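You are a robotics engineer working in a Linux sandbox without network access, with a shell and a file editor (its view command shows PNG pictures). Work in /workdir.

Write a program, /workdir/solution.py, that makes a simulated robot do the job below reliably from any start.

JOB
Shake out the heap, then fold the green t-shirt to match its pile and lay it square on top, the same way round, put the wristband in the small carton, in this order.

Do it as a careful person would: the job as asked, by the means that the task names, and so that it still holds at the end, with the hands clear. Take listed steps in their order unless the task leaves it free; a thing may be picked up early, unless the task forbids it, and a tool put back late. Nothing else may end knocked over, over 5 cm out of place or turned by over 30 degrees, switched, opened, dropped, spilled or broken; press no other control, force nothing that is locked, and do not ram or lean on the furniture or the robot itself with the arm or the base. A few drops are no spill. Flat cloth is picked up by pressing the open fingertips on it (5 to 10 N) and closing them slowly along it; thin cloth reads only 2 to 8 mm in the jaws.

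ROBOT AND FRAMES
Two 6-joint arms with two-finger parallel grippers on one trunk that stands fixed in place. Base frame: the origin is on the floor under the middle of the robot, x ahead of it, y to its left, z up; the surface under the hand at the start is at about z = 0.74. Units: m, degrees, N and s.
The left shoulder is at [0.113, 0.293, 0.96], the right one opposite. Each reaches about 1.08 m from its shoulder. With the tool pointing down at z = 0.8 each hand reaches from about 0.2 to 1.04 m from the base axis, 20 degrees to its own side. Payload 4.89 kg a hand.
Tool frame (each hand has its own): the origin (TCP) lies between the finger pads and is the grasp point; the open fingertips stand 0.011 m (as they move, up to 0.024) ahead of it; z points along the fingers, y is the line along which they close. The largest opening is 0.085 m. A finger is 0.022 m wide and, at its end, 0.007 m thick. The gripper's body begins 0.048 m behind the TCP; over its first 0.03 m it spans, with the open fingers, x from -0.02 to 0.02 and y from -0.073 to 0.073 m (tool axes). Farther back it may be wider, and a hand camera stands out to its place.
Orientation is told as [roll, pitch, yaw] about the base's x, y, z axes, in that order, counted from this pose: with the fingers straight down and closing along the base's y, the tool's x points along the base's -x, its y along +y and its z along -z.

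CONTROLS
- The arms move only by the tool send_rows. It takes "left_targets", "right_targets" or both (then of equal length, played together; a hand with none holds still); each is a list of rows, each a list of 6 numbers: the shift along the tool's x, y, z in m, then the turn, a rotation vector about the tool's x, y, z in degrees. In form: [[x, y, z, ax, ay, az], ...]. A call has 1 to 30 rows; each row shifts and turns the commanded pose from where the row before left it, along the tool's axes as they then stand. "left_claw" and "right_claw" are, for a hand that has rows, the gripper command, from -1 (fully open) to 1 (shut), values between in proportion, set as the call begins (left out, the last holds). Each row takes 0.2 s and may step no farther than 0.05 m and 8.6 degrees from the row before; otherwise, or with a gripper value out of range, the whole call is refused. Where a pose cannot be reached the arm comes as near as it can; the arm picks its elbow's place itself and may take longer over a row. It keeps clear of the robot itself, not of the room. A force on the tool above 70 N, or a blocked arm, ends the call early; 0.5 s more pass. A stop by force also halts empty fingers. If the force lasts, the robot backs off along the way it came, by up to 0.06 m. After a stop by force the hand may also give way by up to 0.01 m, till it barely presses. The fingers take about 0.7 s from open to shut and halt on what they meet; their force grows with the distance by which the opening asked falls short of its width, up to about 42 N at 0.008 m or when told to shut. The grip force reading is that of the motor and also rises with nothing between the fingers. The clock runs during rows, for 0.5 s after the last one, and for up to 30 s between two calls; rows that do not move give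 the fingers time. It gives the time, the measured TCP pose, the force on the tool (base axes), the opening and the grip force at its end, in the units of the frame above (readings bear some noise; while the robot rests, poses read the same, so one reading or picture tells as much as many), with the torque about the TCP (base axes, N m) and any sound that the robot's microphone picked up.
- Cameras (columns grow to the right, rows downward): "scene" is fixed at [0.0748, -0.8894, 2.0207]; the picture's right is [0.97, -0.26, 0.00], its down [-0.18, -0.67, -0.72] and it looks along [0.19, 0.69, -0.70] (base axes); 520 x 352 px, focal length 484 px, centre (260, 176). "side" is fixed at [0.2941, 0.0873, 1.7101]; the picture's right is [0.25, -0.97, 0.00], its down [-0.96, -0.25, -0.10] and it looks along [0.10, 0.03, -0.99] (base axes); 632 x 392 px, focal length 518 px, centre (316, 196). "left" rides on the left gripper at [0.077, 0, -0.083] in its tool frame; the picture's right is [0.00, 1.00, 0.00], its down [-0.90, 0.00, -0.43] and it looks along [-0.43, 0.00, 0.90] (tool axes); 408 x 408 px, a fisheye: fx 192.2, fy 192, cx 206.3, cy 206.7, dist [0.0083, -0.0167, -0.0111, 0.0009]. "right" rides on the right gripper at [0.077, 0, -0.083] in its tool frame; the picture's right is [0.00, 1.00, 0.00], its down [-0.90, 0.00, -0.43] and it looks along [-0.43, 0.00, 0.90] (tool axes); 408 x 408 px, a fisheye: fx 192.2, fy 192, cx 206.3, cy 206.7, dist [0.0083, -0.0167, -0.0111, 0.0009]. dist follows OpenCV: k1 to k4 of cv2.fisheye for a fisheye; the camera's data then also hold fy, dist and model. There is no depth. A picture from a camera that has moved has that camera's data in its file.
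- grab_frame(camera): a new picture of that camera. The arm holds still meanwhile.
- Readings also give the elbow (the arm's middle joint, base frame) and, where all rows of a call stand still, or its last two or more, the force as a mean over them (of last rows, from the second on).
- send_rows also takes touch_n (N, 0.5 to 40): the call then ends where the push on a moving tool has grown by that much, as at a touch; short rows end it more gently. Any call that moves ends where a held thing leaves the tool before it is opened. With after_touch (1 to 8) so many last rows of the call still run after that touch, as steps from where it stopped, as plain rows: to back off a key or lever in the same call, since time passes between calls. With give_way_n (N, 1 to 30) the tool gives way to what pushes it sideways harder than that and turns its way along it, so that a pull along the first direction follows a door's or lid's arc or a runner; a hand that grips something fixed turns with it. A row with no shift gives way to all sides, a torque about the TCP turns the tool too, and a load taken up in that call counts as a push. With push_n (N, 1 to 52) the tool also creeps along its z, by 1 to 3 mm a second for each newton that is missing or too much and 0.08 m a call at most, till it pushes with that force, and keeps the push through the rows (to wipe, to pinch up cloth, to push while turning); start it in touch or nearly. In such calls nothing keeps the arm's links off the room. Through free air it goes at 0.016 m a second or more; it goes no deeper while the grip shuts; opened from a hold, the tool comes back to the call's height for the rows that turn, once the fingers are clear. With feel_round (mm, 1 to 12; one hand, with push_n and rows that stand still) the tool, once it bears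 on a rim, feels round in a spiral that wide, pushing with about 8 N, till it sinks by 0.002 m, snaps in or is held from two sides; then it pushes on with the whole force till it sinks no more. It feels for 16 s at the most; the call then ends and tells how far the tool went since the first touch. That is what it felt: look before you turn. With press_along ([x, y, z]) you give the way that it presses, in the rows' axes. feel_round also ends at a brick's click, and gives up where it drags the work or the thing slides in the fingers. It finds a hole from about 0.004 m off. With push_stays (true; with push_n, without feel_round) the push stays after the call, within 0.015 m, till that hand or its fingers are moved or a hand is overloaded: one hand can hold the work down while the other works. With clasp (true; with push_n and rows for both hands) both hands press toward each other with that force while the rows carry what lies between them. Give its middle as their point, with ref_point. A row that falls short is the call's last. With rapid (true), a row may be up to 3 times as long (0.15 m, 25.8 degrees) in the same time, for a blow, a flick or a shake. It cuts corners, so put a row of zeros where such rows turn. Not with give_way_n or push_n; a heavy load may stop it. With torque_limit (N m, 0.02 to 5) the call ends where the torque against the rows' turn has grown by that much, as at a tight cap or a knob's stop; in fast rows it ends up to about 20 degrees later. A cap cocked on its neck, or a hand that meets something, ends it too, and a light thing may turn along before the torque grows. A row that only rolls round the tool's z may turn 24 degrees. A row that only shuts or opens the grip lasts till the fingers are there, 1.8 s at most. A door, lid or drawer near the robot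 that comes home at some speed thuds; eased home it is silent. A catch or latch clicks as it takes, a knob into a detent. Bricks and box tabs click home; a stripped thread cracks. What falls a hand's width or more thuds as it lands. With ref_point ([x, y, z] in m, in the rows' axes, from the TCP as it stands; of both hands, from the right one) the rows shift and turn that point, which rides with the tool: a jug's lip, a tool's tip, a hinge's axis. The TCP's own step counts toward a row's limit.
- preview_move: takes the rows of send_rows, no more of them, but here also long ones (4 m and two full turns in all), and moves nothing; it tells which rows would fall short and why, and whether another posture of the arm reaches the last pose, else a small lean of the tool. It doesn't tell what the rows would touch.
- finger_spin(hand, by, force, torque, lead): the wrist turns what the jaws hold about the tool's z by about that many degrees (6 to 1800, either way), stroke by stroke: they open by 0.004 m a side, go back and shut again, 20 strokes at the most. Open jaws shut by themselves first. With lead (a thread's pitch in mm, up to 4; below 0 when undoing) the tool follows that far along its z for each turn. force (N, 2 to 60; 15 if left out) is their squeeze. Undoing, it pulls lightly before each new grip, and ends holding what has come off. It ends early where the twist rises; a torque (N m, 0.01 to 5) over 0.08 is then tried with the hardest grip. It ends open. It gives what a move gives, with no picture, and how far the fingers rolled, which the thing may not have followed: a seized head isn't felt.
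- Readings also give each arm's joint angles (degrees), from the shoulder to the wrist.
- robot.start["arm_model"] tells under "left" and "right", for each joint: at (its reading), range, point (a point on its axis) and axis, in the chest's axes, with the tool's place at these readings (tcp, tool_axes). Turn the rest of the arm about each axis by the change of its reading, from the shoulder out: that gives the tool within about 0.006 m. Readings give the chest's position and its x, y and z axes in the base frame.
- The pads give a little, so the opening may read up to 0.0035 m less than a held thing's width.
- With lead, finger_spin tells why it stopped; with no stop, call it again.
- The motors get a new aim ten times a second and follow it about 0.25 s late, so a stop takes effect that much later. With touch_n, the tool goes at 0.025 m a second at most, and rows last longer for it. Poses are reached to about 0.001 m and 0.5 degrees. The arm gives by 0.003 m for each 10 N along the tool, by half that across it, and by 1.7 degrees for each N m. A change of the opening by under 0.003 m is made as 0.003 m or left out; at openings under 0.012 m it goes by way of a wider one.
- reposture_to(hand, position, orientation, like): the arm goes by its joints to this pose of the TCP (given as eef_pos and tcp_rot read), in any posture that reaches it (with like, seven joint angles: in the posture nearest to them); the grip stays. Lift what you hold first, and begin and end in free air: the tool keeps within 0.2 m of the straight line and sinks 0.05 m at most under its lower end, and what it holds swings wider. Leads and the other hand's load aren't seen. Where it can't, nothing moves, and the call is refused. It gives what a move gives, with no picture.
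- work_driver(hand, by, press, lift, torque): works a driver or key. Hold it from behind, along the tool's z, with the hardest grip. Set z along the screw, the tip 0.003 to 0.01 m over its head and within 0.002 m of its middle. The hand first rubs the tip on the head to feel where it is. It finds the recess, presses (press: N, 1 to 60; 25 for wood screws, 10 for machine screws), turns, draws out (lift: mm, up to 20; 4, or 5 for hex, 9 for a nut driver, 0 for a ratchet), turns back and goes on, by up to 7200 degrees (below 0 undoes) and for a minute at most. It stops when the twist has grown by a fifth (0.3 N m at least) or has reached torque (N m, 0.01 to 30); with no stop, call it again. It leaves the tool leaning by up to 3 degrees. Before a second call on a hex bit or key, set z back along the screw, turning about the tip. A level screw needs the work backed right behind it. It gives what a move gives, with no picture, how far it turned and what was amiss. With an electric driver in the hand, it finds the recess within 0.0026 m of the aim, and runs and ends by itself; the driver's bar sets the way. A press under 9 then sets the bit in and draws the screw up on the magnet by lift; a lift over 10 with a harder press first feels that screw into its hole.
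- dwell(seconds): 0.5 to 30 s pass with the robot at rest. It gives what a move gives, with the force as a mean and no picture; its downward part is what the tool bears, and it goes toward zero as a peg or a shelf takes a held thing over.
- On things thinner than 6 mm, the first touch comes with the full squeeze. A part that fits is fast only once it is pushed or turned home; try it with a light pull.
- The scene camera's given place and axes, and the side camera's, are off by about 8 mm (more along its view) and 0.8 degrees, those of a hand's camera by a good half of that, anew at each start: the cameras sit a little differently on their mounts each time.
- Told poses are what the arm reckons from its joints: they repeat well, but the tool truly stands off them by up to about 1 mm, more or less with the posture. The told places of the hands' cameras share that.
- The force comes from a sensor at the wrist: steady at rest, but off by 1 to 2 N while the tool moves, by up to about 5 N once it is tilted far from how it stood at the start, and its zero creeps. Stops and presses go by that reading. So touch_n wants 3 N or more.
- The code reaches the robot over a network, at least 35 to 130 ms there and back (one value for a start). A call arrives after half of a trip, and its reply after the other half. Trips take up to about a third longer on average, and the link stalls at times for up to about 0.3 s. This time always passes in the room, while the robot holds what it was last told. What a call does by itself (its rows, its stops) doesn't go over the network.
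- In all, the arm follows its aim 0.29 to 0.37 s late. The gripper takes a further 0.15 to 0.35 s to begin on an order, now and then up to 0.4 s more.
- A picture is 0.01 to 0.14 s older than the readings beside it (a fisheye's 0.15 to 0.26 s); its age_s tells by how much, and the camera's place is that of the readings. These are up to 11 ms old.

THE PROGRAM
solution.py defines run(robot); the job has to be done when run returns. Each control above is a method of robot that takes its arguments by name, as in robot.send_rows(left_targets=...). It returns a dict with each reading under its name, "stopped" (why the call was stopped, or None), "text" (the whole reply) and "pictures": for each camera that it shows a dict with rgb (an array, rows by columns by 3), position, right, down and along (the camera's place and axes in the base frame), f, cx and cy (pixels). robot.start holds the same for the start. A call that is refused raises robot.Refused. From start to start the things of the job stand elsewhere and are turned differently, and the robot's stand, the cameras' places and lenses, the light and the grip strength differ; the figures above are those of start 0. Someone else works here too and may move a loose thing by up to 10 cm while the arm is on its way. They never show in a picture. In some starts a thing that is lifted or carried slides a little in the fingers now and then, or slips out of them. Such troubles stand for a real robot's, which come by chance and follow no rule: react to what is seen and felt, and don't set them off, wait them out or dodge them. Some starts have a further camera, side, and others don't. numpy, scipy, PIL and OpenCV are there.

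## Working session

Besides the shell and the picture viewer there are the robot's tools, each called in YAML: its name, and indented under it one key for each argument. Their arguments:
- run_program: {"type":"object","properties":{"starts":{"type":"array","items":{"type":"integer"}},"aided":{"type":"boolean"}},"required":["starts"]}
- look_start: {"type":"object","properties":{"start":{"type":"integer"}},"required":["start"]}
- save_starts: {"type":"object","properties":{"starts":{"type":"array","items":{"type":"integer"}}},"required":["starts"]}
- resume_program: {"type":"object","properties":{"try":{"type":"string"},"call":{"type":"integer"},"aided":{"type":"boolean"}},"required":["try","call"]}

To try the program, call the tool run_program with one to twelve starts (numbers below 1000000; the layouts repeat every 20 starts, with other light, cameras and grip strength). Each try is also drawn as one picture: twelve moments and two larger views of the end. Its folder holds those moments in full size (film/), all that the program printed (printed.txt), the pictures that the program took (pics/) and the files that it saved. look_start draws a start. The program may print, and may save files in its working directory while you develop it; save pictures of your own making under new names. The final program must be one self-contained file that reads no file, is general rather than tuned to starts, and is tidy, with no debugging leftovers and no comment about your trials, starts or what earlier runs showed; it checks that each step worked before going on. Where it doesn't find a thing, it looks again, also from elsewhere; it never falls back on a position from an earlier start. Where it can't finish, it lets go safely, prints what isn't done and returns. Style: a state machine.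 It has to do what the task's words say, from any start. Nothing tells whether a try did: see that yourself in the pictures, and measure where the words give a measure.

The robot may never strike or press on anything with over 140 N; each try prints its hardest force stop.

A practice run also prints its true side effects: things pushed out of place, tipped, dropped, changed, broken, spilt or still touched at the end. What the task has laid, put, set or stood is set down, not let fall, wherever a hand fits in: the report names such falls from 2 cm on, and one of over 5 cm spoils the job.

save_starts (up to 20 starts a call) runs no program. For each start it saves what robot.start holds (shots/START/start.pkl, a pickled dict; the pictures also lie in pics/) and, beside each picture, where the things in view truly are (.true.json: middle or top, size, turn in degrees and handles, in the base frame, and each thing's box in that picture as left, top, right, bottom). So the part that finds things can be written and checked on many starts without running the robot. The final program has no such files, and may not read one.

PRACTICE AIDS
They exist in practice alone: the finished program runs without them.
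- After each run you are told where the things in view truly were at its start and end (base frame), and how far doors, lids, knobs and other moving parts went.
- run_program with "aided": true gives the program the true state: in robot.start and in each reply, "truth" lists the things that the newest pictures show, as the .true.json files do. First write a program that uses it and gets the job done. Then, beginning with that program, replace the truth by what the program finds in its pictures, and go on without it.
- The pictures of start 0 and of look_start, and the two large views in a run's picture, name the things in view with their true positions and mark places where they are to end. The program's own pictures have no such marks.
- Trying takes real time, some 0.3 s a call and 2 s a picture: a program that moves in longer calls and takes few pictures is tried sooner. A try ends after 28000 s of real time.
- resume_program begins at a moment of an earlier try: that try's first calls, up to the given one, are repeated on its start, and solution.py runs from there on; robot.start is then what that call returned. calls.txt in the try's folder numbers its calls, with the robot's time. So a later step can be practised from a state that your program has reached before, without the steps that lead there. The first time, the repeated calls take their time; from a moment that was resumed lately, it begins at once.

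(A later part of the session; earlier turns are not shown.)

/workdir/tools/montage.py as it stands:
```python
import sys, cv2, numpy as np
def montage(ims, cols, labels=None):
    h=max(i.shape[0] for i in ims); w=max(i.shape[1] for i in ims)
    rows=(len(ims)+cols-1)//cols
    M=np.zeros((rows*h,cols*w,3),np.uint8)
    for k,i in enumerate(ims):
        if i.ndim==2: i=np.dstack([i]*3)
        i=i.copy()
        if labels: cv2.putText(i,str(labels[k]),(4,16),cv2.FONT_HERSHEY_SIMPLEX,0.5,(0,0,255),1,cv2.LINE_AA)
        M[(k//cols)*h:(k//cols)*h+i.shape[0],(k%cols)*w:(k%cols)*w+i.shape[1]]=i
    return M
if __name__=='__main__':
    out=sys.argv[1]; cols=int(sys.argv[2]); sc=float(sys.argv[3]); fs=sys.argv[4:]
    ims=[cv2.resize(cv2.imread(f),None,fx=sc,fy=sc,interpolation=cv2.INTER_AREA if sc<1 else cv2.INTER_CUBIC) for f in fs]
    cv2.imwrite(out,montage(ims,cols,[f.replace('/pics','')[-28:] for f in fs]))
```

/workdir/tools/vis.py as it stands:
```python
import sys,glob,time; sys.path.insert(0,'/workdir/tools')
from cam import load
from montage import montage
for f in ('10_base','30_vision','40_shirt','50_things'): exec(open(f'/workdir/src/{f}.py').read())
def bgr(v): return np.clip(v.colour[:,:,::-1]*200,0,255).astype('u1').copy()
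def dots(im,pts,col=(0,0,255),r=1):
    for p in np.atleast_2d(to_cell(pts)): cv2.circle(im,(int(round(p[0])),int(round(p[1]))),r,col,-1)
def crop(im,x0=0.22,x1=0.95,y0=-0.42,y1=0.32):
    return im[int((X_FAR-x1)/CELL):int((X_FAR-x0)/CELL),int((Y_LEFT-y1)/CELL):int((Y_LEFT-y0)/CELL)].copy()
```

View /workdir/tmp/m.png

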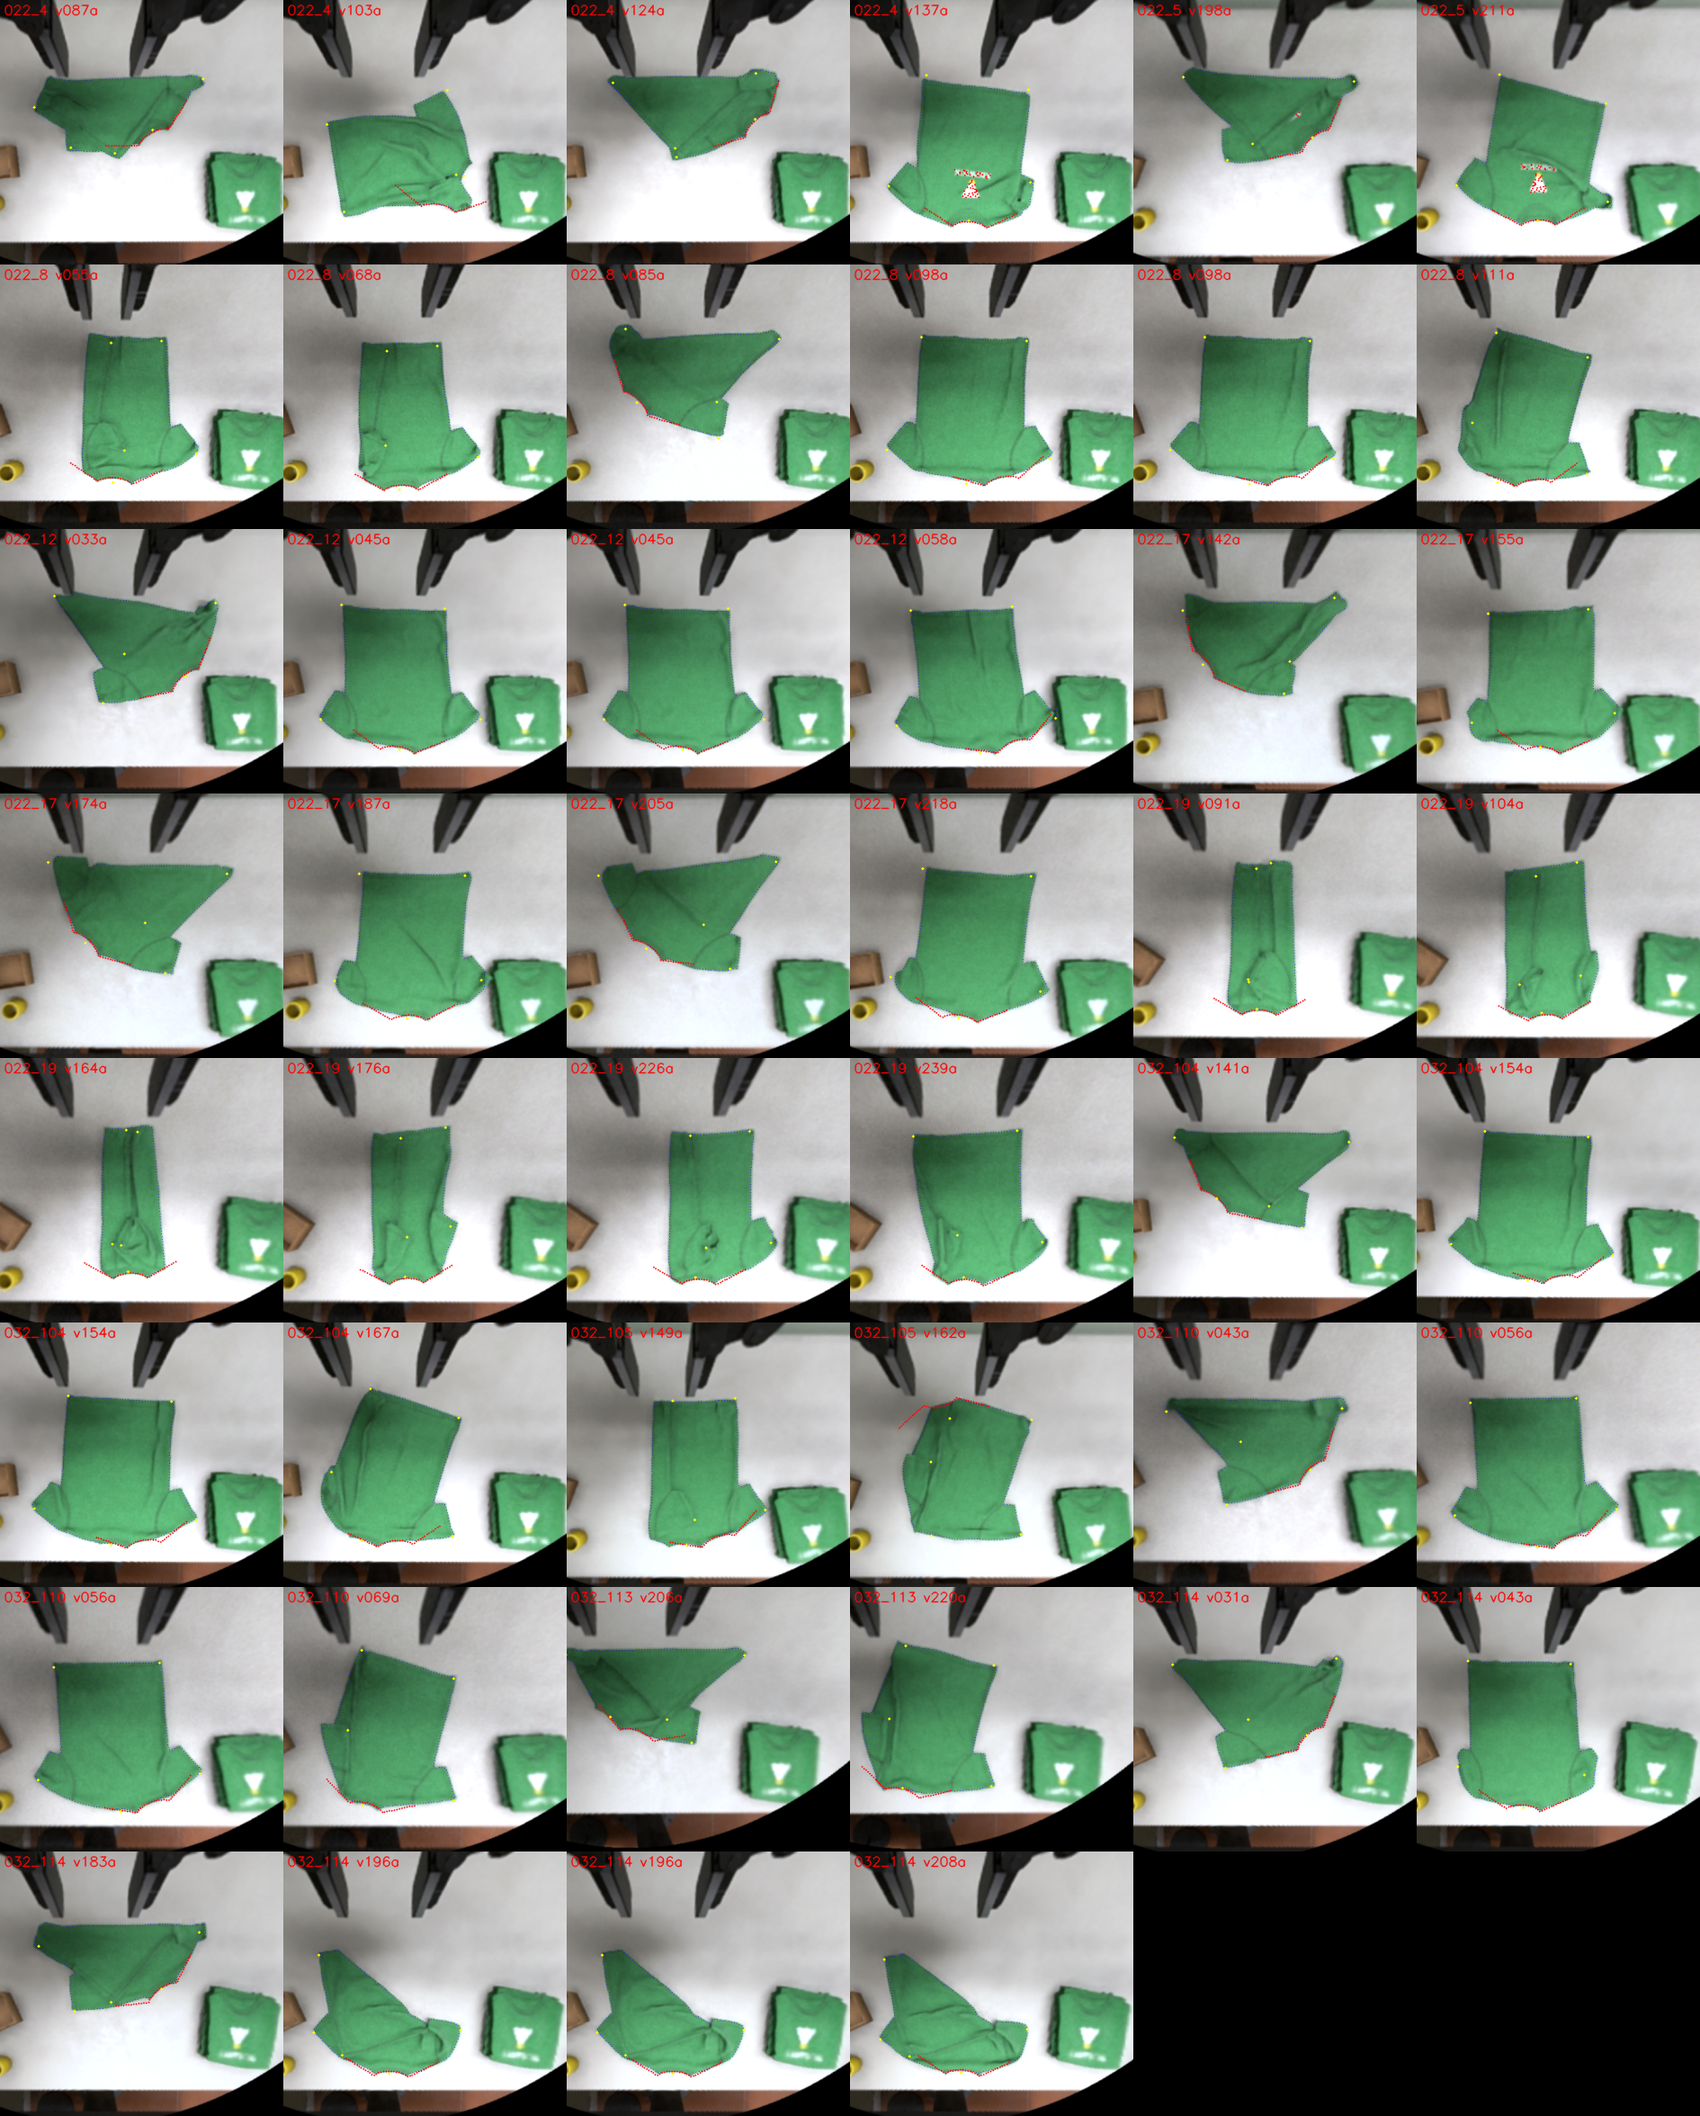

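```bash
cd /workdir && for s in 100 106 111 117 110; do echo "--- $s"; awk '/^== stack/{p=1} /^== (take|unst)/{p=0} p' runs/032_start$s/log.txt | grep -v truth | cut -c1-200; done | head -130
```

```text
--- 100
== stack t 237.8 calls 125
pile [ 0.449 -0.454] -9.4 [0.2   0.223] [([0.445, -0.455, 0.771], -8.0), ([0.455, -0.459, 0.75], -11.0)]
    #128 t241.7 r1501 l [0.521, 0.338, 1.099] [0, 0, 0] w20.4 F[0, -1, -1] r [0.493, -0.037, 1.1] [0, 0, 0] w20.0 F[0, 0, 0] 
package [ 0.426 -0.028] -1.4 [0.208 0.232] 0.906
sticks [0.006 0.002 0.006 0.006]
    #131 t245.8 r1513 l [0.538, 0.045, 0.768] [-20, 0, -92] w46.0 F[3, 0, 7] r [0.534, -0.104, 0.769] [20, 0, 89] w45.2 F[1, -1, 6] 
    #132 t248.9 r1552 l [0.536, 0.044, 0.768] [-20, 0, -92] w8.0 F[-1, 1, 8] r [0.533, -0.103, 0.769] [20, 0, 89] w8.0 F[0, 0, 7] 
    #133 t254.1 r1615 l [0.607, -0.394, 1.037] [0, -40, -100] w7.2 F[-1, -3, 0] r [0.583, -0.554, 1.042] [0, -20, 81] w6.8 F[1, 2, -2] 
HANG [ 16.  -5. -14.   3.   4.] [184. 205.  81. 143. 228.]
lean 5
    #137 t258.7 r1666 l [0.372, -0.36, 0.821] [-5, -25, -100] w7.2 F[1, -1, 2] r [0.349, -0.51, 0.824] [5, 0, 80] w6.8 F[2, 1, 1] 
    #138 t261.2 r1690 l [0.371, -0.36, 0.82] [-5, -25, -100] w28.4 F[0, 0, 0] r [0.348, -0.511, 0.823] [5, 0, 80] w28.0 F[1, 1, 0] 
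    #139 t264.0 r1704 l [0.511, -0.383, 0.948] [0, -25, -99] w28.4 F[0, 0, 0] r [0.49, -0.535, 0.951] [0, 0, 80] w28.0 F[0, 0, 0] 
    #140 t266.8 r1707 l [0.56, 0.012, 1.148] [0, 0, 0] w28.4 F[0, 0, -1] r [0.563, -0.448, 1.15] [0, 0, 0] w28.0 F[0, 1, 0] 
== inspect t 266.8 calls 140
beyond l f r n [-0.007  0.006 -0.006  0.009] sticks [0.002 0.007 0.001 0.003] print 997 [-0.002 -0.024]
TRUE pile [0.444, -0.455, 0.771] -8.0 centre [1, -8] corners [[-90, -117], [-104, 118], [86, 112], [91, -113]] neck [-13, 122] z 0.797 0.827 0.78 own [[22, 64], [-22, 90], [-28, -11], [-1, 53]]
--- 106
== stack t 164.9 calls 91
pile [ 0.419 -0.456] 5.3 [0.206 0.231] [([0.411, -0.452, 0.771], 7.0), ([0.423, -0.443, 0.75], 4.0)]
    #94 t168.6 r1076 l [0.51, 0.341, 1.099] [0, 0, 0] w19.9 F[0, 0, 0] r [0.491, -0.032, 1.1] [0, 0, 0] w20.3 F[0, 0, -1] 
package [ 0.419 -0.055] -0.5 [0.216 0.236] 0.925
sticks [0.004 0.001 0.004 0.01 ]
    #97 t172.7 r1089 l [0.529, 0.02, 0.768] [-20, 0, -91] w45.6 F[2, 0, 5] r [0.527, -0.131, 0.769] [20, 0, 90] w45.6 F[0, 0, 4] 
    #98 t174.8 r1117 l [0.527, 0.019, 0.768] [-20, 0, -91] w9.0 F[-2, 0, 9] r [0.526, -0.13, 0.77] [20, 0, 90] w6.6 F[-1, 1, 6] 
    #99 t180.7 r1187 l [0.56, -0.364, 1.044] [0, -20, -85] w6.6 F[1, -1, -1] r [0.574, -0.519, 1.049] [0, -20, 95] w5.9 F[0, 2, -1] 
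HANG [ 36. -49.  28. -25.  -6.] [212. 222. 153. 165. 234.]
lean 5
    #103 t185.4 r1247 l [0.319, -0.383, 0.821] [-5, -25, -85] w6.6 F[3, -1, 2] r [0.333, -0.538, 0.827] [5, 0, 95] w5.9 F[1, 0, 1] 
    #104 t186.8 r1264 l [0.319, -0.383, 0.82] [-5, -25, -85] w28.1 F[1, -2, -2] r [0.333, -0.538, 0.826] [5, 0, 95] w28.1 F[0, 0, 1] 
    #105 t189.5 r1278 l [0.463, -0.37, 0.948] [0, -25, -85] w28.1 F[1, -1, -2] r [0.477, -0.524, 0.954] [0, 0, 95] w28.1 F[0, 0, -1] 
    #106 t192.7 r1280 l [0.561, 0.017, 1.148] [0, 0, 0] w28.1 F[0, 0, 0] r [0.562, -0.443, 1.152] [0, 0, 0] w28.1 F[-1, 0, -1] 
== inspect t 192.7 calls 106
beyond l f r n [-0.007  0.009  0.014  0.004] sticks [0.002 0.006 0.007 0.003] print 1025 [ 0.004 -0.03 ]
TRUE pile [0.411, -0.452, 0.771] 7.0 centre [-7, -2] corners [[101, -100], [-91, -111], [-120, 107], [79, 122]] neck [-20, 125] z 0.795 0.816 0.782 own [[37, 91], [-76, 102], [20, 49], [-49, 56]]
--- 111
== stack t 289.6 calls 147
pile [ 0.407 -0.461] -0.0 [0.202 0.234] [([0.404, -0.451, 0.771], -1.0), ([0.413, -0.449, 0.75], -4.0)]
    #150 t292.9 r1925 l [0.499, 0.354, 1.097] [0, 0, 0] w20.4 F[0, 0, 0] r [0.488, -0.072, 1.101] [0, 0, 0] w20.4 F[0, 0, 0] 
package [ 0.397 -0.079] 5.3 [0.2   0.243] 0.935
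sticks [0.003 0.001 0.002 0.012]
    #153 t297.1 r1936 l [0.503, 0.008, 0.768] [-19, 0, -85] w46.7 F[4, 2, 8] r [0.514, -0.142, 0.769] [20, 0, 96] w45.6 F[0, -1, 3] 
    #154 t300.4 r1980 l [0.5, 0.007, 0.768] [-20, 0, -85] w10.4 F[-1, 1, 10] r [0.513, -0.141, 0.77] [20, 0, 95] w8.0 F[-2, -1, 10] 
    #155 t305.3 r2037 l [0.557, -0.378, 1.05] [0, -25, -90] w9.5 F[-2, -1, 0] r [0.558, -0.538, 1.053] [0, -20, 90] w7.1 F[0, 2, -1] 
HANG [  7. -21.  -8. -27.  10.] [214. 205. 115. 104. 207.]
lean 10
    #159 t310.3 r2089 l [0.311, -0.379, 0.822] [-10, -25, -90] w9.5 F[1, 0, 3] r [0.311, -0.534, 0.825] [10, 0, 90] w7.1 F[2, 0, 2] 
    #160 t311.9 r2108 l [0.31, -0.379, 0.821] [-10, -25, -90] w27.5 F[-2, 0, 1] r [0.311, -0.534, 0.824] [10, 0, 90] w28.4 F[0, 0, 0] 
    #161 t314.7 r2124 l [0.455, -0.379, 0.947] [0, -25, -90] w27.5 F[-1, 0, 0] r [0.456, -0.534, 0.951] [0, 0, 90] w28.4 F[0, 0, 0] 
    #162 t317.9 r2127 l [0.559, -0.023, 1.147] [0, 0, 0] w27.5 F[0, 0, 0] r [0.559, -0.482, 1.149] [0, 0, 0] w28.4 F[0, 0, 0] 
== inspect t 317.9 calls 162
beyond l f r n [-0.01  -0.005 -0.004  0.033] sticks [0.    0.006 0.002 0.003] print 1158 [-0.009 -0.072]
TRUE pile [0.404, -0.451, 0.771] -1.0 centre [-10, -33] corners [[-93, -141], [-103, 73], [72, 77], [90, -125]] neck [-14, 86] z 0.796 0.821 0.79 own [[2, 83], [-47, 79], [-16, 2], [-41, -5]]
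--- 117
== stack t 152.3 calls 84
pile [ 0.351 -0.438] 0.0 [0.204 0.23 ] [([0.349, -0.433, 0.771], 2.0), ([0.359, -0.427, 0.75], 0.0)]
    #87 t156.0 r884 l [0.465, 0.351, 1.1] [0, 0, 0] w19.6 F[0, -1, 0] r [0.488, -0.062, 1.1] [0, 0, 0] w20.4 F[0, 0, 0] 
package [ 0.414 -0.073] 1.5 [0.226 0.236] 0.918
sticks [0.002 0.001 0.004 0.008]
    #90 t160.2 r897 l [0.522, 0.005, 0.769] [-20, 0, -88] w45.2 F[1, 2, 6] r [0.523, -0.147, 0.77] [20, 0, 92] w46.1 F[2, -1, 5] 
    #91 t162.5 r937 l [0.522, 0.005, 0.77] [-20, 0, -88] w8.3 F[-1, 1, 9] r [0.522, -0.146, 0.77] [20, 0, 92] w8.8 F[2, 0, 8] 
    #92 t168.0 r1015 l [0.498, -0.358, 1.045] [0, -20, -90] w7.7 F[-1, 0, -1] r [0.497, -0.516, 1.047] [0, -20, 90] w8.0 F[1, 0, 0] 
HANG [ 29.  -3.   4. -16.  -8.] [197. 197. 128. 110. 227.]
lean 25
    #96 t172.5 r1073 l [0.265, -0.357, 0.827] [-25, -25, -90] w7.7 F[1, 0, 0] r [0.264, -0.512, 0.83] [25, 0, 90] w8.0 F[2, 0, 0] 
    #97 t173.8 r1092 l [0.264, -0.357, 0.827] [-25, -25, -90] w28.4 F[0, 0, 0] r [0.264, -0.512, 0.83] [25, 0, 90] w28.1 F[2, 0, 0] 
    #98 t176.6 r1112 l [0.4, -0.357, 0.949] [0, -25, -90] w28.4 F[-1, 0, 0] r [0.4, -0.512, 0.953] [0, 0, 90] w28.1 F[1, 0, 0] 
    #99 t179.2 r1114 l [0.56, -0.01, 1.149] [0, 0, 0] w28.4 F[-1, 0, 0] r [0.558, -0.47, 1.15] [0, 0, 0] w28.1 F[1, 0, 0] 
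== inspect t 179.2 calls 99
beyond l f r n [-0.007 -0.005  0.001  0.041] sticks [0.006 0.002 0.    0.014] print 995 [-0.01  -0.062]
TRUE pile [0.349, -0.433, 0.771] 2.0 centre [-4, -29] corners [[-97, -133], [-85, 106], [79, 89], [100, -129]] neck [-25, 104] z 0.796 0.823 0.783 own [[19, 68], [-15, 66], [-5, 10], [-25, -5]]
== stack t 475.7 calls 245
pile [ 0.35 -0.44] 0.0 [0.204 0.232] [([0.349, -0.435, 0.771], 2.0), ([0.358, -0.429, 0.75], -1.0)]
    #248 t479.4 r2829 l [0.464, 0.35, 1.097] [0, 0, 0] w20.1 F[-1, 0, 0] r [0.483, -0.062, 1.102] [0, 0, 0] w20.1 F[0, 0, 0] 
package [ 0.403 -0.055] 0.7 [0.208 0.236] 0.925
sticks [0.003 0.005 0.003 0.004]
    #251 t483.4 r2838 l [0.516, 0.022, 0.768] [-20, 0, -89] w46.1 F[3, 2, 8] r [0.502, -0.127, 0.771] [20, 0, 91] w45.6 F[2, 0, 6] 
    #252 t485.7 r2856 l [0.514, 0.021, 0.768] [-20, 0, -89] w7.1 F[-2, 1, 11] r [0.501, -0.127, 0.772] [20, 0, 91] w9.2 F[-1, 0, 9] 
    #253 t491.4 r2889 l [0.498, -0.361, 1.043] [0, -20, -90] w6.8 F[-2, 0, 0] r [0.491, -0.517, 1.048] [0, -20, 90] w8.3 F[1, 1, 0] 
HANG [ -2. -27.  22. -15. -13.] [202. 195. 133. 108. 223.]
lean 25
    #257 t495.9 r2918 l [0.264, -0.36, 0.824] [-24, -25, -90] w6.8 F[1, -1, 1] r [0.257, -0.512, 0.831] [24, 0, 90] w8.0 F[2, 1, 2] 
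    #258 t497.1 r2926 l [0.264, -0.36, 0.824] [-25, -25, -90] w27.5 F[-2, 1, 0] r [0.258, -0.513, 0.831] [25, 0, 90] w28.1 F[1, 0, 1] 
    #259 t499.8 r2937 l [0.4, -0.36, 0.947] [0, -25, -90] w27.5 F[-2, 0, 0] r [0.393, -0.512, 0.953] [0, 0, 90] w28.1 F[1, 0, 1] 
    #260 t502.1 r2938 l [0.561, -0.013, 1.147] [0, 0, 0] w27.5 F[0, -1, 1] r [0.553, -0.471, 1.152] [0, 0, 0] w28.1 F[1, -1, 0] 
== inspect t 502.1 calls 260
beyond l f r n [-0.009 -0.004  0.005  0.05 ] sticks [0.002 0.002 0.006 0.017] print 919 [-0.013 -0.068]
TRUE pile [0.349, -0.435, 0.771] 2.0 centre [-9, -39] corners [[-80, -151], [-92, 88], [66, 83], [98, -122]] neck [-36, 84] z 0.798 0.831 0.783 own [[-3, 57], [-54, 50], [26, 8], [-34, -15]]
--- 110
== stack t 317.5 calls 163
pile [ 0.405 -0.459] 4.4 [0.205 0.229] [([0.411, -0.461, 0.771], 7.0), ([0.423, -0.452, 0.75], 4.0)]
    #166 t321.3 r1983 l [0.522, 0.352, 1.098] [0, 0, 0] w20.0 F[0, -1, 1] r [0.492, -0.046, 1.1] [0, 0, 0] w20.0 F[0, 0, 0] 
package [ 0.415 -0.016] 0.8 [0.224 0.247] 0.882
sticks [0.007 0.001 0.005 0.014]
    #169 t325.4 r1996 l [0.536, 0.061, 0.768] [-19, 0, -89] w46.8 F[2, 1, 8] r [0.534, -0.09, 0.769] [20, 0, 91] w46.0 F[1, 0, 4] 
    #170 t328.4 r2041 l [0.534, 0.06, 0.769] [-20, 0, -89] w8.8 F[0, -1, 11] r [0.533, -0.089, 0.77] [20, 0, 91] w9.6 F[-1, 1, 5] 
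    #171 t334.5 r2104 l [0.553, -0.368, 1.054] [0, -25, -86] w7.6 F[0, -1, 1] r [0.566, -0.526, 1.059] [0, -20, 94] w8.8 F[-2, 0, -1] 
HANG [ 10. -27.  27. -26.  -5.] [185. 177. 165. 168. 255.]
lean 10
    #175 t339.5 r2163 l [0.304, -0.386, 0.821] [-10, -25, -86] w7.6 F[2, -1, 3] r [0.315, -0.542, 0.827] [10, 0, 94] w9.2 F[1, 1, 0] 
    #176 t341.0 r2181 l [0.303, -0.387, 0.82] [-10, -25, -86] w27.6 F[0, 0, 1] r [0.315, -0.542, 0.827] [10, 0, 94] w28.0 F[0, 0, -1] 
    #177 t343.8 r2199 l [0.45, -0.376, 0.947] [0, -25, -86] w27.6 F[0, -1, 1] r [0.463, -0.53, 0.953] [0, 0, 94] w28.0 F[0, 0, 0] 
    #178 t346.1 r2201 l [0.561, 0.003, 1.148] [0, 0, 0] w27.6 F[0, -1, 1] r [0.562, -0.456, 1.151] [0, 0, 0] w28.0 F[0, 0, 0] 
== inspect t 346.1 calls 178
beyond l f r n [0.    0.008 0.002 0.028] sticks [0.005 0.002 0.004 0.004] print 1130 [-0.003 -0.04 ]
TRUE pile [0.411, -0.462, 0.771] 6.0 centre [-1, -25] corners [[99, -128], [-92, -145], [-111, 104], [99, 98]] neck [-14, 129] z 0.794 0.816 0.783 own [[21, 49], [-37, 28], [41, 39], [-33, 44]]
```

```bash
cd /workdir && cat > tmp/t28.py <<'E'
# package before and on the pile
exec(open('/workdir/tools/vis.py').read())
ims=[];lab=[]
for d in sorted(glob.glob(f'runs/{sys.argv[1]}_*'),key=lambda d:int(d.split('start')[1])):
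    if len(sys.argv)>2 and d.split('start')[1] not in sys.argv[2:]: continue
    for f in sorted(glob.glob(d+'/v*[pi].png')):
        im=cv2.imread(f); ys,xs=np.nonzero((im[...,2]==255)&(im[...,1]==0)&(im[...,0]==0)); y,x=(ys.min()+ys.max())//2,(xs.min()+xs.max())//2
        im=cv2.copyMakeBorder(im,90,90,90,90,0)[y:y+180,x:x+180]
        ims.append(cv2.resize(im,None,fx=1.6,fy=1.6,interpolation=cv2.INTER_CUBIC)); lab.append(d.split('start')[1]+' '+f.split('/')[-1][:-4])
cv2.imwrite('tmp/m.png',montage(ims,6,lab)); print(len(ims))
E
python tmp/t28.py 032
```

```text
24
```

View /workdir/tmp/m.png

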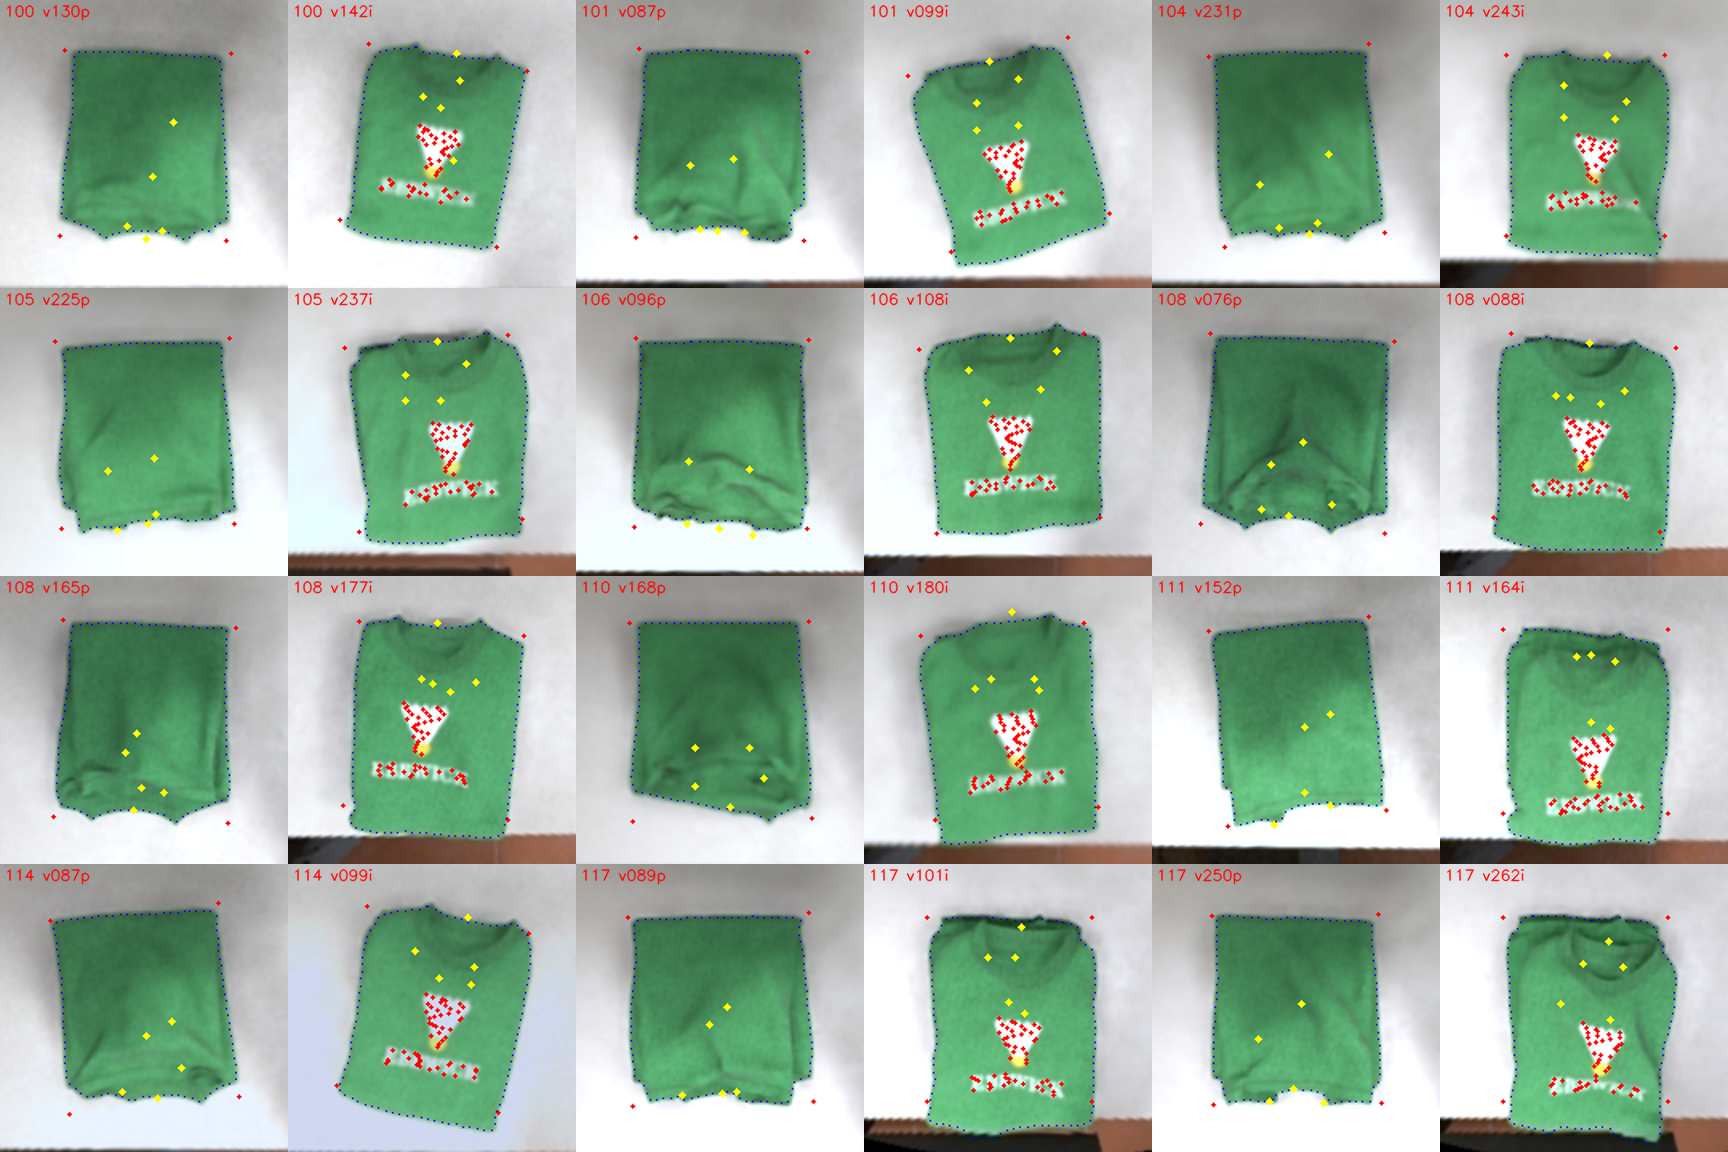

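```bash
cd /workdir && grep -h -E "^(moved|strip|package)" runs/032_*/log.txt | cut -c1-170; for s in 105 113 108; do echo "--- $s"; grep -v truth runs/032_start$s/log.txt | grep -B32 -A8 "^SETBACK" | grep -E "^(    #|==|SETB|hands|flat|line|stopped|row|The)" | tail -17 | cut -c1-260; done
```

```text
moved [0.002 0.004] 0.5 crease 0.109 [-1, 1, -1, -3, -4, -5, -5, -3, -1, -1, -1, 0, 0, 0, 1, 2, 3, 4, 4, 4]
moved [ 0.004 -0.006] -0.4 crease 0.109 [-3, -8, -9, -9, -9, -10, -10, -9, -9, -8, -8, -7, -6, -5, -4, -6, -7, -8, -9, -8]
strip [ 0.535 -0.034] -3.3 [0.216 0.481] 0.865
package [ 0.426 -0.028] -1.4 [0.208 0.232] 0.906
moved [0.003 0.001] 0.9 crease 0.111 [-6, -6, -8, -9, -10, -11, -13, -12, -13, -12, -11, -10, -11, -10, -9, -8, -7, -8, -7, -6]
moved [ 0.002 -0.008] 0.2 crease 0.111 [0, 1, 1, 0, 0, 0, 1, 1, 2, 3, 4, 3, 5, 6, 5, 8, 6, 7, 8, 7]
strip [ 0.526 -0.059] -0.9 [0.216 0.477] 0.892
package [ 0.413 -0.055] -1.1 [0.21  0.236] 0.91
moved [0.002 0.004] 0.3 crease 0.108 [-4, -1, 0, 0, -1, -3, -4, -4, -3, -3, -2, -1, 1, 1, 2, 3, 5, 5, 6, 5]
moved [ 0.004 -0.003] -0.5 crease 0.108 [-6, -6, -8, -8, -8, -8, -8, -8, -7, -7, -7, -6, -7, -6, -7, -7, -7, -7, -7, -7]
strip [ 0.525 -0.042] 4.1 [0.208 0.475] 0.896
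package [ 0.412 -0.049] 4.8 [0.2   0.239] 0.917
moved [0.001 0.006] -0.7 crease 0.111 [3, 4, 3, 2, 1, 1, 2, 2, 3, 4, 6, 7, 8, 8, 9, 10, 11, 11, 10, 12]
moved [0.003 0.   ] 0.9 crease 0.111 [2, 3, 3, 1, -2, -3, -3, -4, -4, -2, -2, -2, 0, 0, 0, -1, -3, -3, -5, -3]
moved [ 0.002 -0.008] -0.1 crease 0.111 [-11, -11, -11, -11, -10, -10, -10, -10, -10, -10, -11, -11, -10, -10, -9, -9, -10, -10, -12, -14]
strip [ 0.521 -0.029] 2.5 [0.213 0.466] 0.879
package [ 0.409 -0.043] 1.6 [0.217 0.234] 0.911
moved [ 0.001 -0.002] 0.7 crease 0.112 [-2, -2, -4, -5, -4, -5, -6, -5, -2, -3, -6, -5, -2, 0, 2, 3, 5, 6, 7, 6]
moved [ 0.001 -0.011] 0.9 crease 0.112 [-5, -4, -4, -4, -3, -2, -3, -2, -2, 0, 1, 2, 3, 4, 3, 4, 3, 4, 5, 6]
strip [ 0.524 -0.055] 0.3 [0.216 0.484] 0.908
package [ 0.419 -0.055] -0.5 [0.216 0.236] 0.925
moved [ 0.003 -0.001] 0.9 crease 0.113 [-5, -4, -5, -7, -9, -10, -11, -10, -9, -10, -11, -10, -11, -11, -11, -10, -12, -13, -15, -15]
moved [ 0.003 -0.002] -0.4 crease 0.113 [10, 10, 10, 11, 11, 12, 12, 13, 14, 14, 15, 14, 14, 13, 14, 14, 15, 13, 14, 13]
strip [ 0.544 -0.045] -1.7 [0.231 0.476] 0.887
package [ 0.425 -0.029] -2.8 [0.229 0.239] 0.922
moved [0.    0.001] 0.3 crease 0.113 [-16, -15, -15, -16, -16, -16, -15, -13, -13, -12, -12, -13, -13, -13, -13, -12, -10, -11, -11, -12]
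moved [ 0.009 -0.012] -0.9 crease 0.113 [6, 4, 2, 0, 0, -1, 0, 1, 1, 0, 2, 2, 0, 0, -1, -1, -3, -5, -7, -9]
strip [ 0.534 -0.096] -1.9 [0.217 0.485] 0.864
package [ 0.419 -0.078] -2.4 [0.217 0.245] 0.907
moved [0.002 0.005] -0.4 crease 0.111 [7, 8, 6, 3, 2, 1, 1, 2, 2, 1, 2, 2, 3, 4, 4, 3, 4, 2, 1, 0]
moved [ 0.002 -0.008] 0.8 crease 0.111 [-3, -4, -4, -5, -5, -4, -5, -6, -6, -5, -5, -2, -1, -1, 0, 1, 3, 4, 3, 4]
strip [ 0.54  -0.018] 0.4 [0.226 0.476] 0.865
package [ 0.415 -0.016] 0.8 [0.224 0.247] 0.882
moved [0.002 0.004] -0.3 crease 0.112 [-2, 0, 1, 0, -2, -3, -4, -3, -2, 0, 1, 2, 2, 2, 2, 2, 3, 5, 6, 8]
moved [ 0.004 -0.011] -0.0 crease 0.112 [-18, -15, -15, -15, -15, -14, -14, -13, -13, -12, -12, -11, -10, -9, -9, -8, -7, -6, -6, -6]
strip [ 0.52  -0.066] 5.4 [0.206 0.494] 0.91
package [ 0.397 -0.079] 5.3 [0.2   0.243] 0.935
moved [0.003 0.003] 0.6 crease 0.112 [6, 6, 5, 4, 3, 3, 2, 2, 3, 3, 3, 3, 2, 2, 2, 2, 1, 1, 1, 2]
moved [0.004 0.004] 0.3 crease 0.111 [-6, -4, -4, -4, -5, -5, -6, -5, -5, -6, -4, -5, -5, -4, -4, -3, -3, -4, -3, -3]
moved [ 0.003 -0.003] -0.6 crease 0.111 [-4, -4, -4, -4, -4, -4, -4, -4, -3, -4, -4, -3, -3, -1, 1, 1, 3, 5, 5, 7]
strip [ 0.533 -0.039] 3.0 [0.214 0.479] 0.895
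package [ 0.416 -0.046] 5.9 [0.212 0.244] 0.91
moved [ 0.002 -0.001] 0.8 crease 0.112 [9, 12, 11, 9, 8, 7, 6, 6, 7, 8, 8, 7, 8, 7, 8, 8, 7, 8, 9, 9]
moved [ 0.005 -0.003] -0.5 crease 0.112 [0, 0, -1, 0, -1, -2, -2, -3, -4, -3, -3, -5, -5, -6, -5, -6, -5, -7, -8, -8]
strip [ 0.526 -0.065] 0.4 [0.232 0.49 ] 0.869
package [ 0.414 -0.073] 1.5 [0.226 0.236] 0.918
moved [0.002 0.005] -0.4 crease 0.112 [1, 1, 2, -1, -2, -5, -5, -6, -3, -2, -1, 2, 2, 5, 5, 6, 6, 7, 9, 12]
moved [ 0.002 -0.009] -0.0 crease 0.112 [-9, -10, -9, -9, -9, -9, -9, -10, -9, -10, -11, -9, -8, -8, -10, -9, -11, -11, -13, -13]
strip [ 0.523 -0.046] 2.2 [0.216 0.491] 0.879
package [ 0.403 -0.055] 0.7 [0.208 0.236] 0.925
--- 105
    #138 t280.3 r1700 l [0.387, -0.093, 0.772] [45, 0, 0] w1.9 F[-1, -1, 1] r [0.704, -0.023, 0.77] [45, 0, -1] w2.4 F[1, -1, 0] 
    #139 t281.7 r1710 l [0.387, -0.093, 0.772] [45, 0, 0] w20.0 F[-1, -1, 1] r [0.705, -0.023, 0.77] [45, 0, -1] w20.0 F[1, 0, 2] 
    #140 t283.0 r1717 l [0.387, -0.128, 0.823] [45, 0, 0] w20.0 F[-1, -2, 0] r [0.704, -0.058, 0.82] [45, 0, -1] w20.5 F[1, -1, -1] 
    #141 t284.5 r1719 l [0.387, -0.088, 0.873] [0, 0, -1] w20.0 F[0, 1, 0] r [0.704, -0.017, 0.87] [0, 0, -1] w20.5 F[0, 0, 0] 
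    #142 t287.2 r1721 l [0.563, -0.001, 1.147] [0, 0, 0] w20.0 F[0, 0, 0] r [0.56, -0.466, 1.152] [0, 0, 0] w20.5 F[0, 0, 0] 
== fold_side t 287.2 calls 144
hands ('right', 'left')
    #145 t290.8 r1727 l [0.709, -0.212, 0.79] [0, -4, -1] w35.1 F[-1, 0, 0] r [0.408, -0.308, 0.796] [0, 0, -1] w35.1 F[0, 1, 0] stopped in row 9 (right hand): the force on the tool passed its limit at 70 N (the readings are from after the stop); the commanded
stopped in row 9 (right hand): the force on the tool passed its limit at 70 N (the readings are from after the stop); the commanded pose is now the measured one
SETBACK stopped in row 9 (right hand): the force on the tool passed its limit at 70 N (the readings are from after the stop); the commanded pose is now the measured one
    #146 t293.7 r1730 l [0.56, -0.005, 1.149] [0, 0, 0] w35.1 F[0, 0, 0] r [0.559, -0.468, 1.15] [0, 0, 0] w35.1 F[0, 0, 0] 
== assess t 293.7 calls 146
== spread t 293.7 calls 149
    #150 t298.3 r1741 l [0.297, -0.007, 0.765] [0, 0, -70] w35.6 F[0, 2, 9] r [0.393, -0.296, 0.765] [-1, 0, 98] w35.1 F[0, 0, 5] 
    #151 t299.8 r1754 l [0.298, -0.008, 0.766] [0, 0, -70] w2.4 F[2, 2, 14] r [0.394, -0.296, 0.766] [-1, 0, 98] w2.7 F[1, 1, 9] 
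    #152 t304.2 r1790 l [0.522, 0.09, 1.239] [0, 0, -90] w1.9 F[0, 0, -1] r [0.522, -0.204, 1.24] [0, 0, 90] w2.7 F[0, 1, 0] 
--- 113
    #63 t114.6 r638 l [0.418, 0.034, 0.777] [45, 0, -3] w20.2 F[0, 1, -1] r [0.746, 0.091, 0.767] [46, -10, -14] w20.9 F[-2, 2, 2] 
    #64 t115.9 r645 l [0.416, -0.0, 0.826] [45, 0, -3] w20.2 F[0, 2, -2] r [0.745, 0.055, 0.816] [46, -10, -14] w20.5 F[-3, 2, -1] 
    #65 t117.3 r647 l [0.418, 0.04, 0.877] [0, 0, -3] w20.2 F[-1, 0, 0] r [0.747, 0.096, 0.867] [0, 0, -3] w20.5 F[0, 0, 0] 
    #66 t119.8 r649 l [0.601, 0.117, 1.15] [0, 0, 0] w20.2 F[0, 0, 0] r [0.601, -0.343, 1.149] [0, 0, 0] w20.5 F[0, 0, 0] 
== fold_side t 119.8 calls 68
hands ('right', 'left')
    #69 t123.6 r658 l [0.76, -0.095, 0.766] [0, 0, -2] w35.3 F[-1, 1, 5] r [0.441, -0.185, 0.765] [0, 0, -2] w35.6 F[-1, 0, 5] 
    #70 t125.1 r670 l [0.76, -0.095, 0.767] [0, 0, -2] w3.2 F[0, 1, 6] r [0.441, -0.185, 0.766] [0, 0, -2] w2.5 F[0, 2, 8] 
    #71 t128.3 r697 l [0.765, 0.006, 0.79] [-41, 0, -2] w3.2 F[-1, -1, 2] r [0.435, 0.045, 0.862] [-36, 0, -2] w2.5 F[1, 0, 1] 
SETBACK an arm fell short
    #72 t129.9 r708 l [0.765, 0.006, 0.79] [-41, 0, -2] w45.4 F[-2, -1, 2] r [0.435, 0.044, 0.862] [-36, 0, -2] w44.6 F[1, 0, 1] 
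    #73 t133.1 r712 l [0.6, 0.116, 1.15] [0, 0, 0] w45.4 F[0, 0, 0] r [0.602, -0.342, 1.149] [0, 0, 0] w44.6 F[0, 0, 0] 
== assess t 133.1 calls 73
== shake t 133.1 calls 76
    #77 t137.0 r716 l [0.561, 0.452, 1.101] [0, 0, 0] w45.4 F[-1, -1, 0] 
    #78 t139.9 r723 r [0.8, -0.037, 0.765] [0, 0, 49] w45.7 F[-1, 0, 9] 
--- 108
    #194 t407.6 r2563 l [0.56, -0.013, 1.146] [0, 0, 0] w28.1 F[0, 0, 0] r [0.712, -0.472, 0.789] [0, 0, 0] w1.6 F[0, 1, 1] 
line 0.448
== pull_apart t 407.6 calls 196
    #197 t411.4 r2590 l [0.523, -0.074, 0.768] [-1, 0, 30] w36.4 F[0, -3, 17] 
    #198 t417.2 r2641 l [0.524, -0.075, 0.77] [-1, 0, 30] w4.0 F[1, -3, 20] 
    #199 t421.3 r2671 l [0.441, 0.133, 1.156] [0, 0, 0] w3.2 F[-1, -1, -1] r [0.442, -0.319, 1.159] [0, 0, 0] w2.0 F[0, 2, 0] 
    #200 t422.2 r2678 l [0.441, 0.141, 1.156] [0, 0, 0] w3.2 F[0, -2, -1] r [0.443, -0.327, 1.159] [0, 0, 0] w2.0 F[0, 3, 0] 
    #201 t426.4 r2704 l [0.741, 0.141, 0.772] [0, 0, 0] w3.2 F[-1, 0, 2] r [0.743, -0.327, 0.775] [0, 0, 0] w0.0 F[-1, 1, 0] stopped in row 16 (right hand): the held thing left the tool; the commanded pose is now the measured one
stopped in row 16 (right hand): the held thing left the tool; the commanded pose is now the measured one
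SETBACK stopped in row 16 (right hand): the held thing left the tool; the commanded pose is now the measured one
    #202 t428.2 r2717 r [0.742, -0.327, 0.775] [0, 0, 0] w45.2 F[0, 1, 0] 
    #203 t430.4 r2731 r [0.52, -0.613, 1.099] [0, 0, 0] w45.2 F[-1, 1, 0] 
    #204 t436.3 r2761 l [0.64, -0.065, 0.84] [0, 0, 0] w2.9 F[0, -1, 0] 
    #205 t439.6 r2794 l [0.64, -0.064, 0.789] [0, 0, 0] w2.9 F[0, 0, 3] stopped in row 2 (left hand): the force on the tool changed by as much as was asked; the commanded pose now lies on the row's line, as far along as the tool got
    #206 t442.4 r2817 l [0.641, -0.064, 0.79] [0, 0, 0] w44.8 F[0, 0, 0] 
    #207 t444.4 r2825 l [0.561, -0.013, 1.148] [0, 0, 0] w44.8 F[0, -1, 0] r [0.559, -0.472, 1.149] [0, 0, 0] w45.2 F[-1, 1, 0] 
== assess t 444.4 calls 207
```

```bash
cd /workdir && grep -B22 "^SETBACK" runs/032_start113/log.txt | cut -c1-400 | tail -22; sed -n 69,73p runs/032_start113/calls.txt | cut -c1-1500; grep -l "fell short" runs/*/log.txt
```

```text
left_eef_pos: [0.7654, 0.0056, 0.7898]
left_tcp_rot: [-40.7, 0.0, -2.2]
left_contact_force: [-1.1, -0.9, 2.2]
left_wrist_torque: [0.35, -0.18, 0.18]
left_gripper_width: 0.0032
left_gripper_force: 21.9
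left_joint angles: [9.6, 53.7, 0.0, 75.7, 135.8, 49.7, 9.7]
left_elbow: [0.3969, 0.3559, 1.2109]
right_eef_pos: [0.435, 0.0448, 0.8618]
right_tcp_rot: [-36.3, 0.0, -2.4]
right_contact_force: [0.9, -0.4, 1.0]
right_wrist_torque: [0.15, 0.15, -0.11]
right_gripper_width: 0.0025
right_gripper_force: 22.0
right_joint angles: [47.1, 39.5, 0.0, 78.2, 88.5, 112.5, 55.5]
right_elbow: [0.2389, -0.217, 1.288]
right hand out of reach, approached as far as the arm can: row 12 (row 12: the arm would meet the other arm; short by 0.031 m and 4.0 degrees)
left joints allow a turn about the tool's z of: [180.0, -160.0]
right joints allow a turn about the tool's z of: [120.0, -230.0]
chest position: [-0.0001, -0.0, 0.96]
chest axes: [[1.0, 0.0001, 0.0], [-0.0001, 1.0, 0.0], [0.0, 0.0, 1.0]]
SETBACK an arm fell short
69 123.6 s send_rows
70 125.1 s send_rows
71 128.3 s send_rows
72 129.9 s send_rows
73 133.1 s send_rows
runs/005_start0/log.txt
runs/005_start5/log.txt
runs/015_start3/log.txt
runs/018_start15/log.txt
runs/019_start15/log.txt
runs/032_start113/log.txt
```

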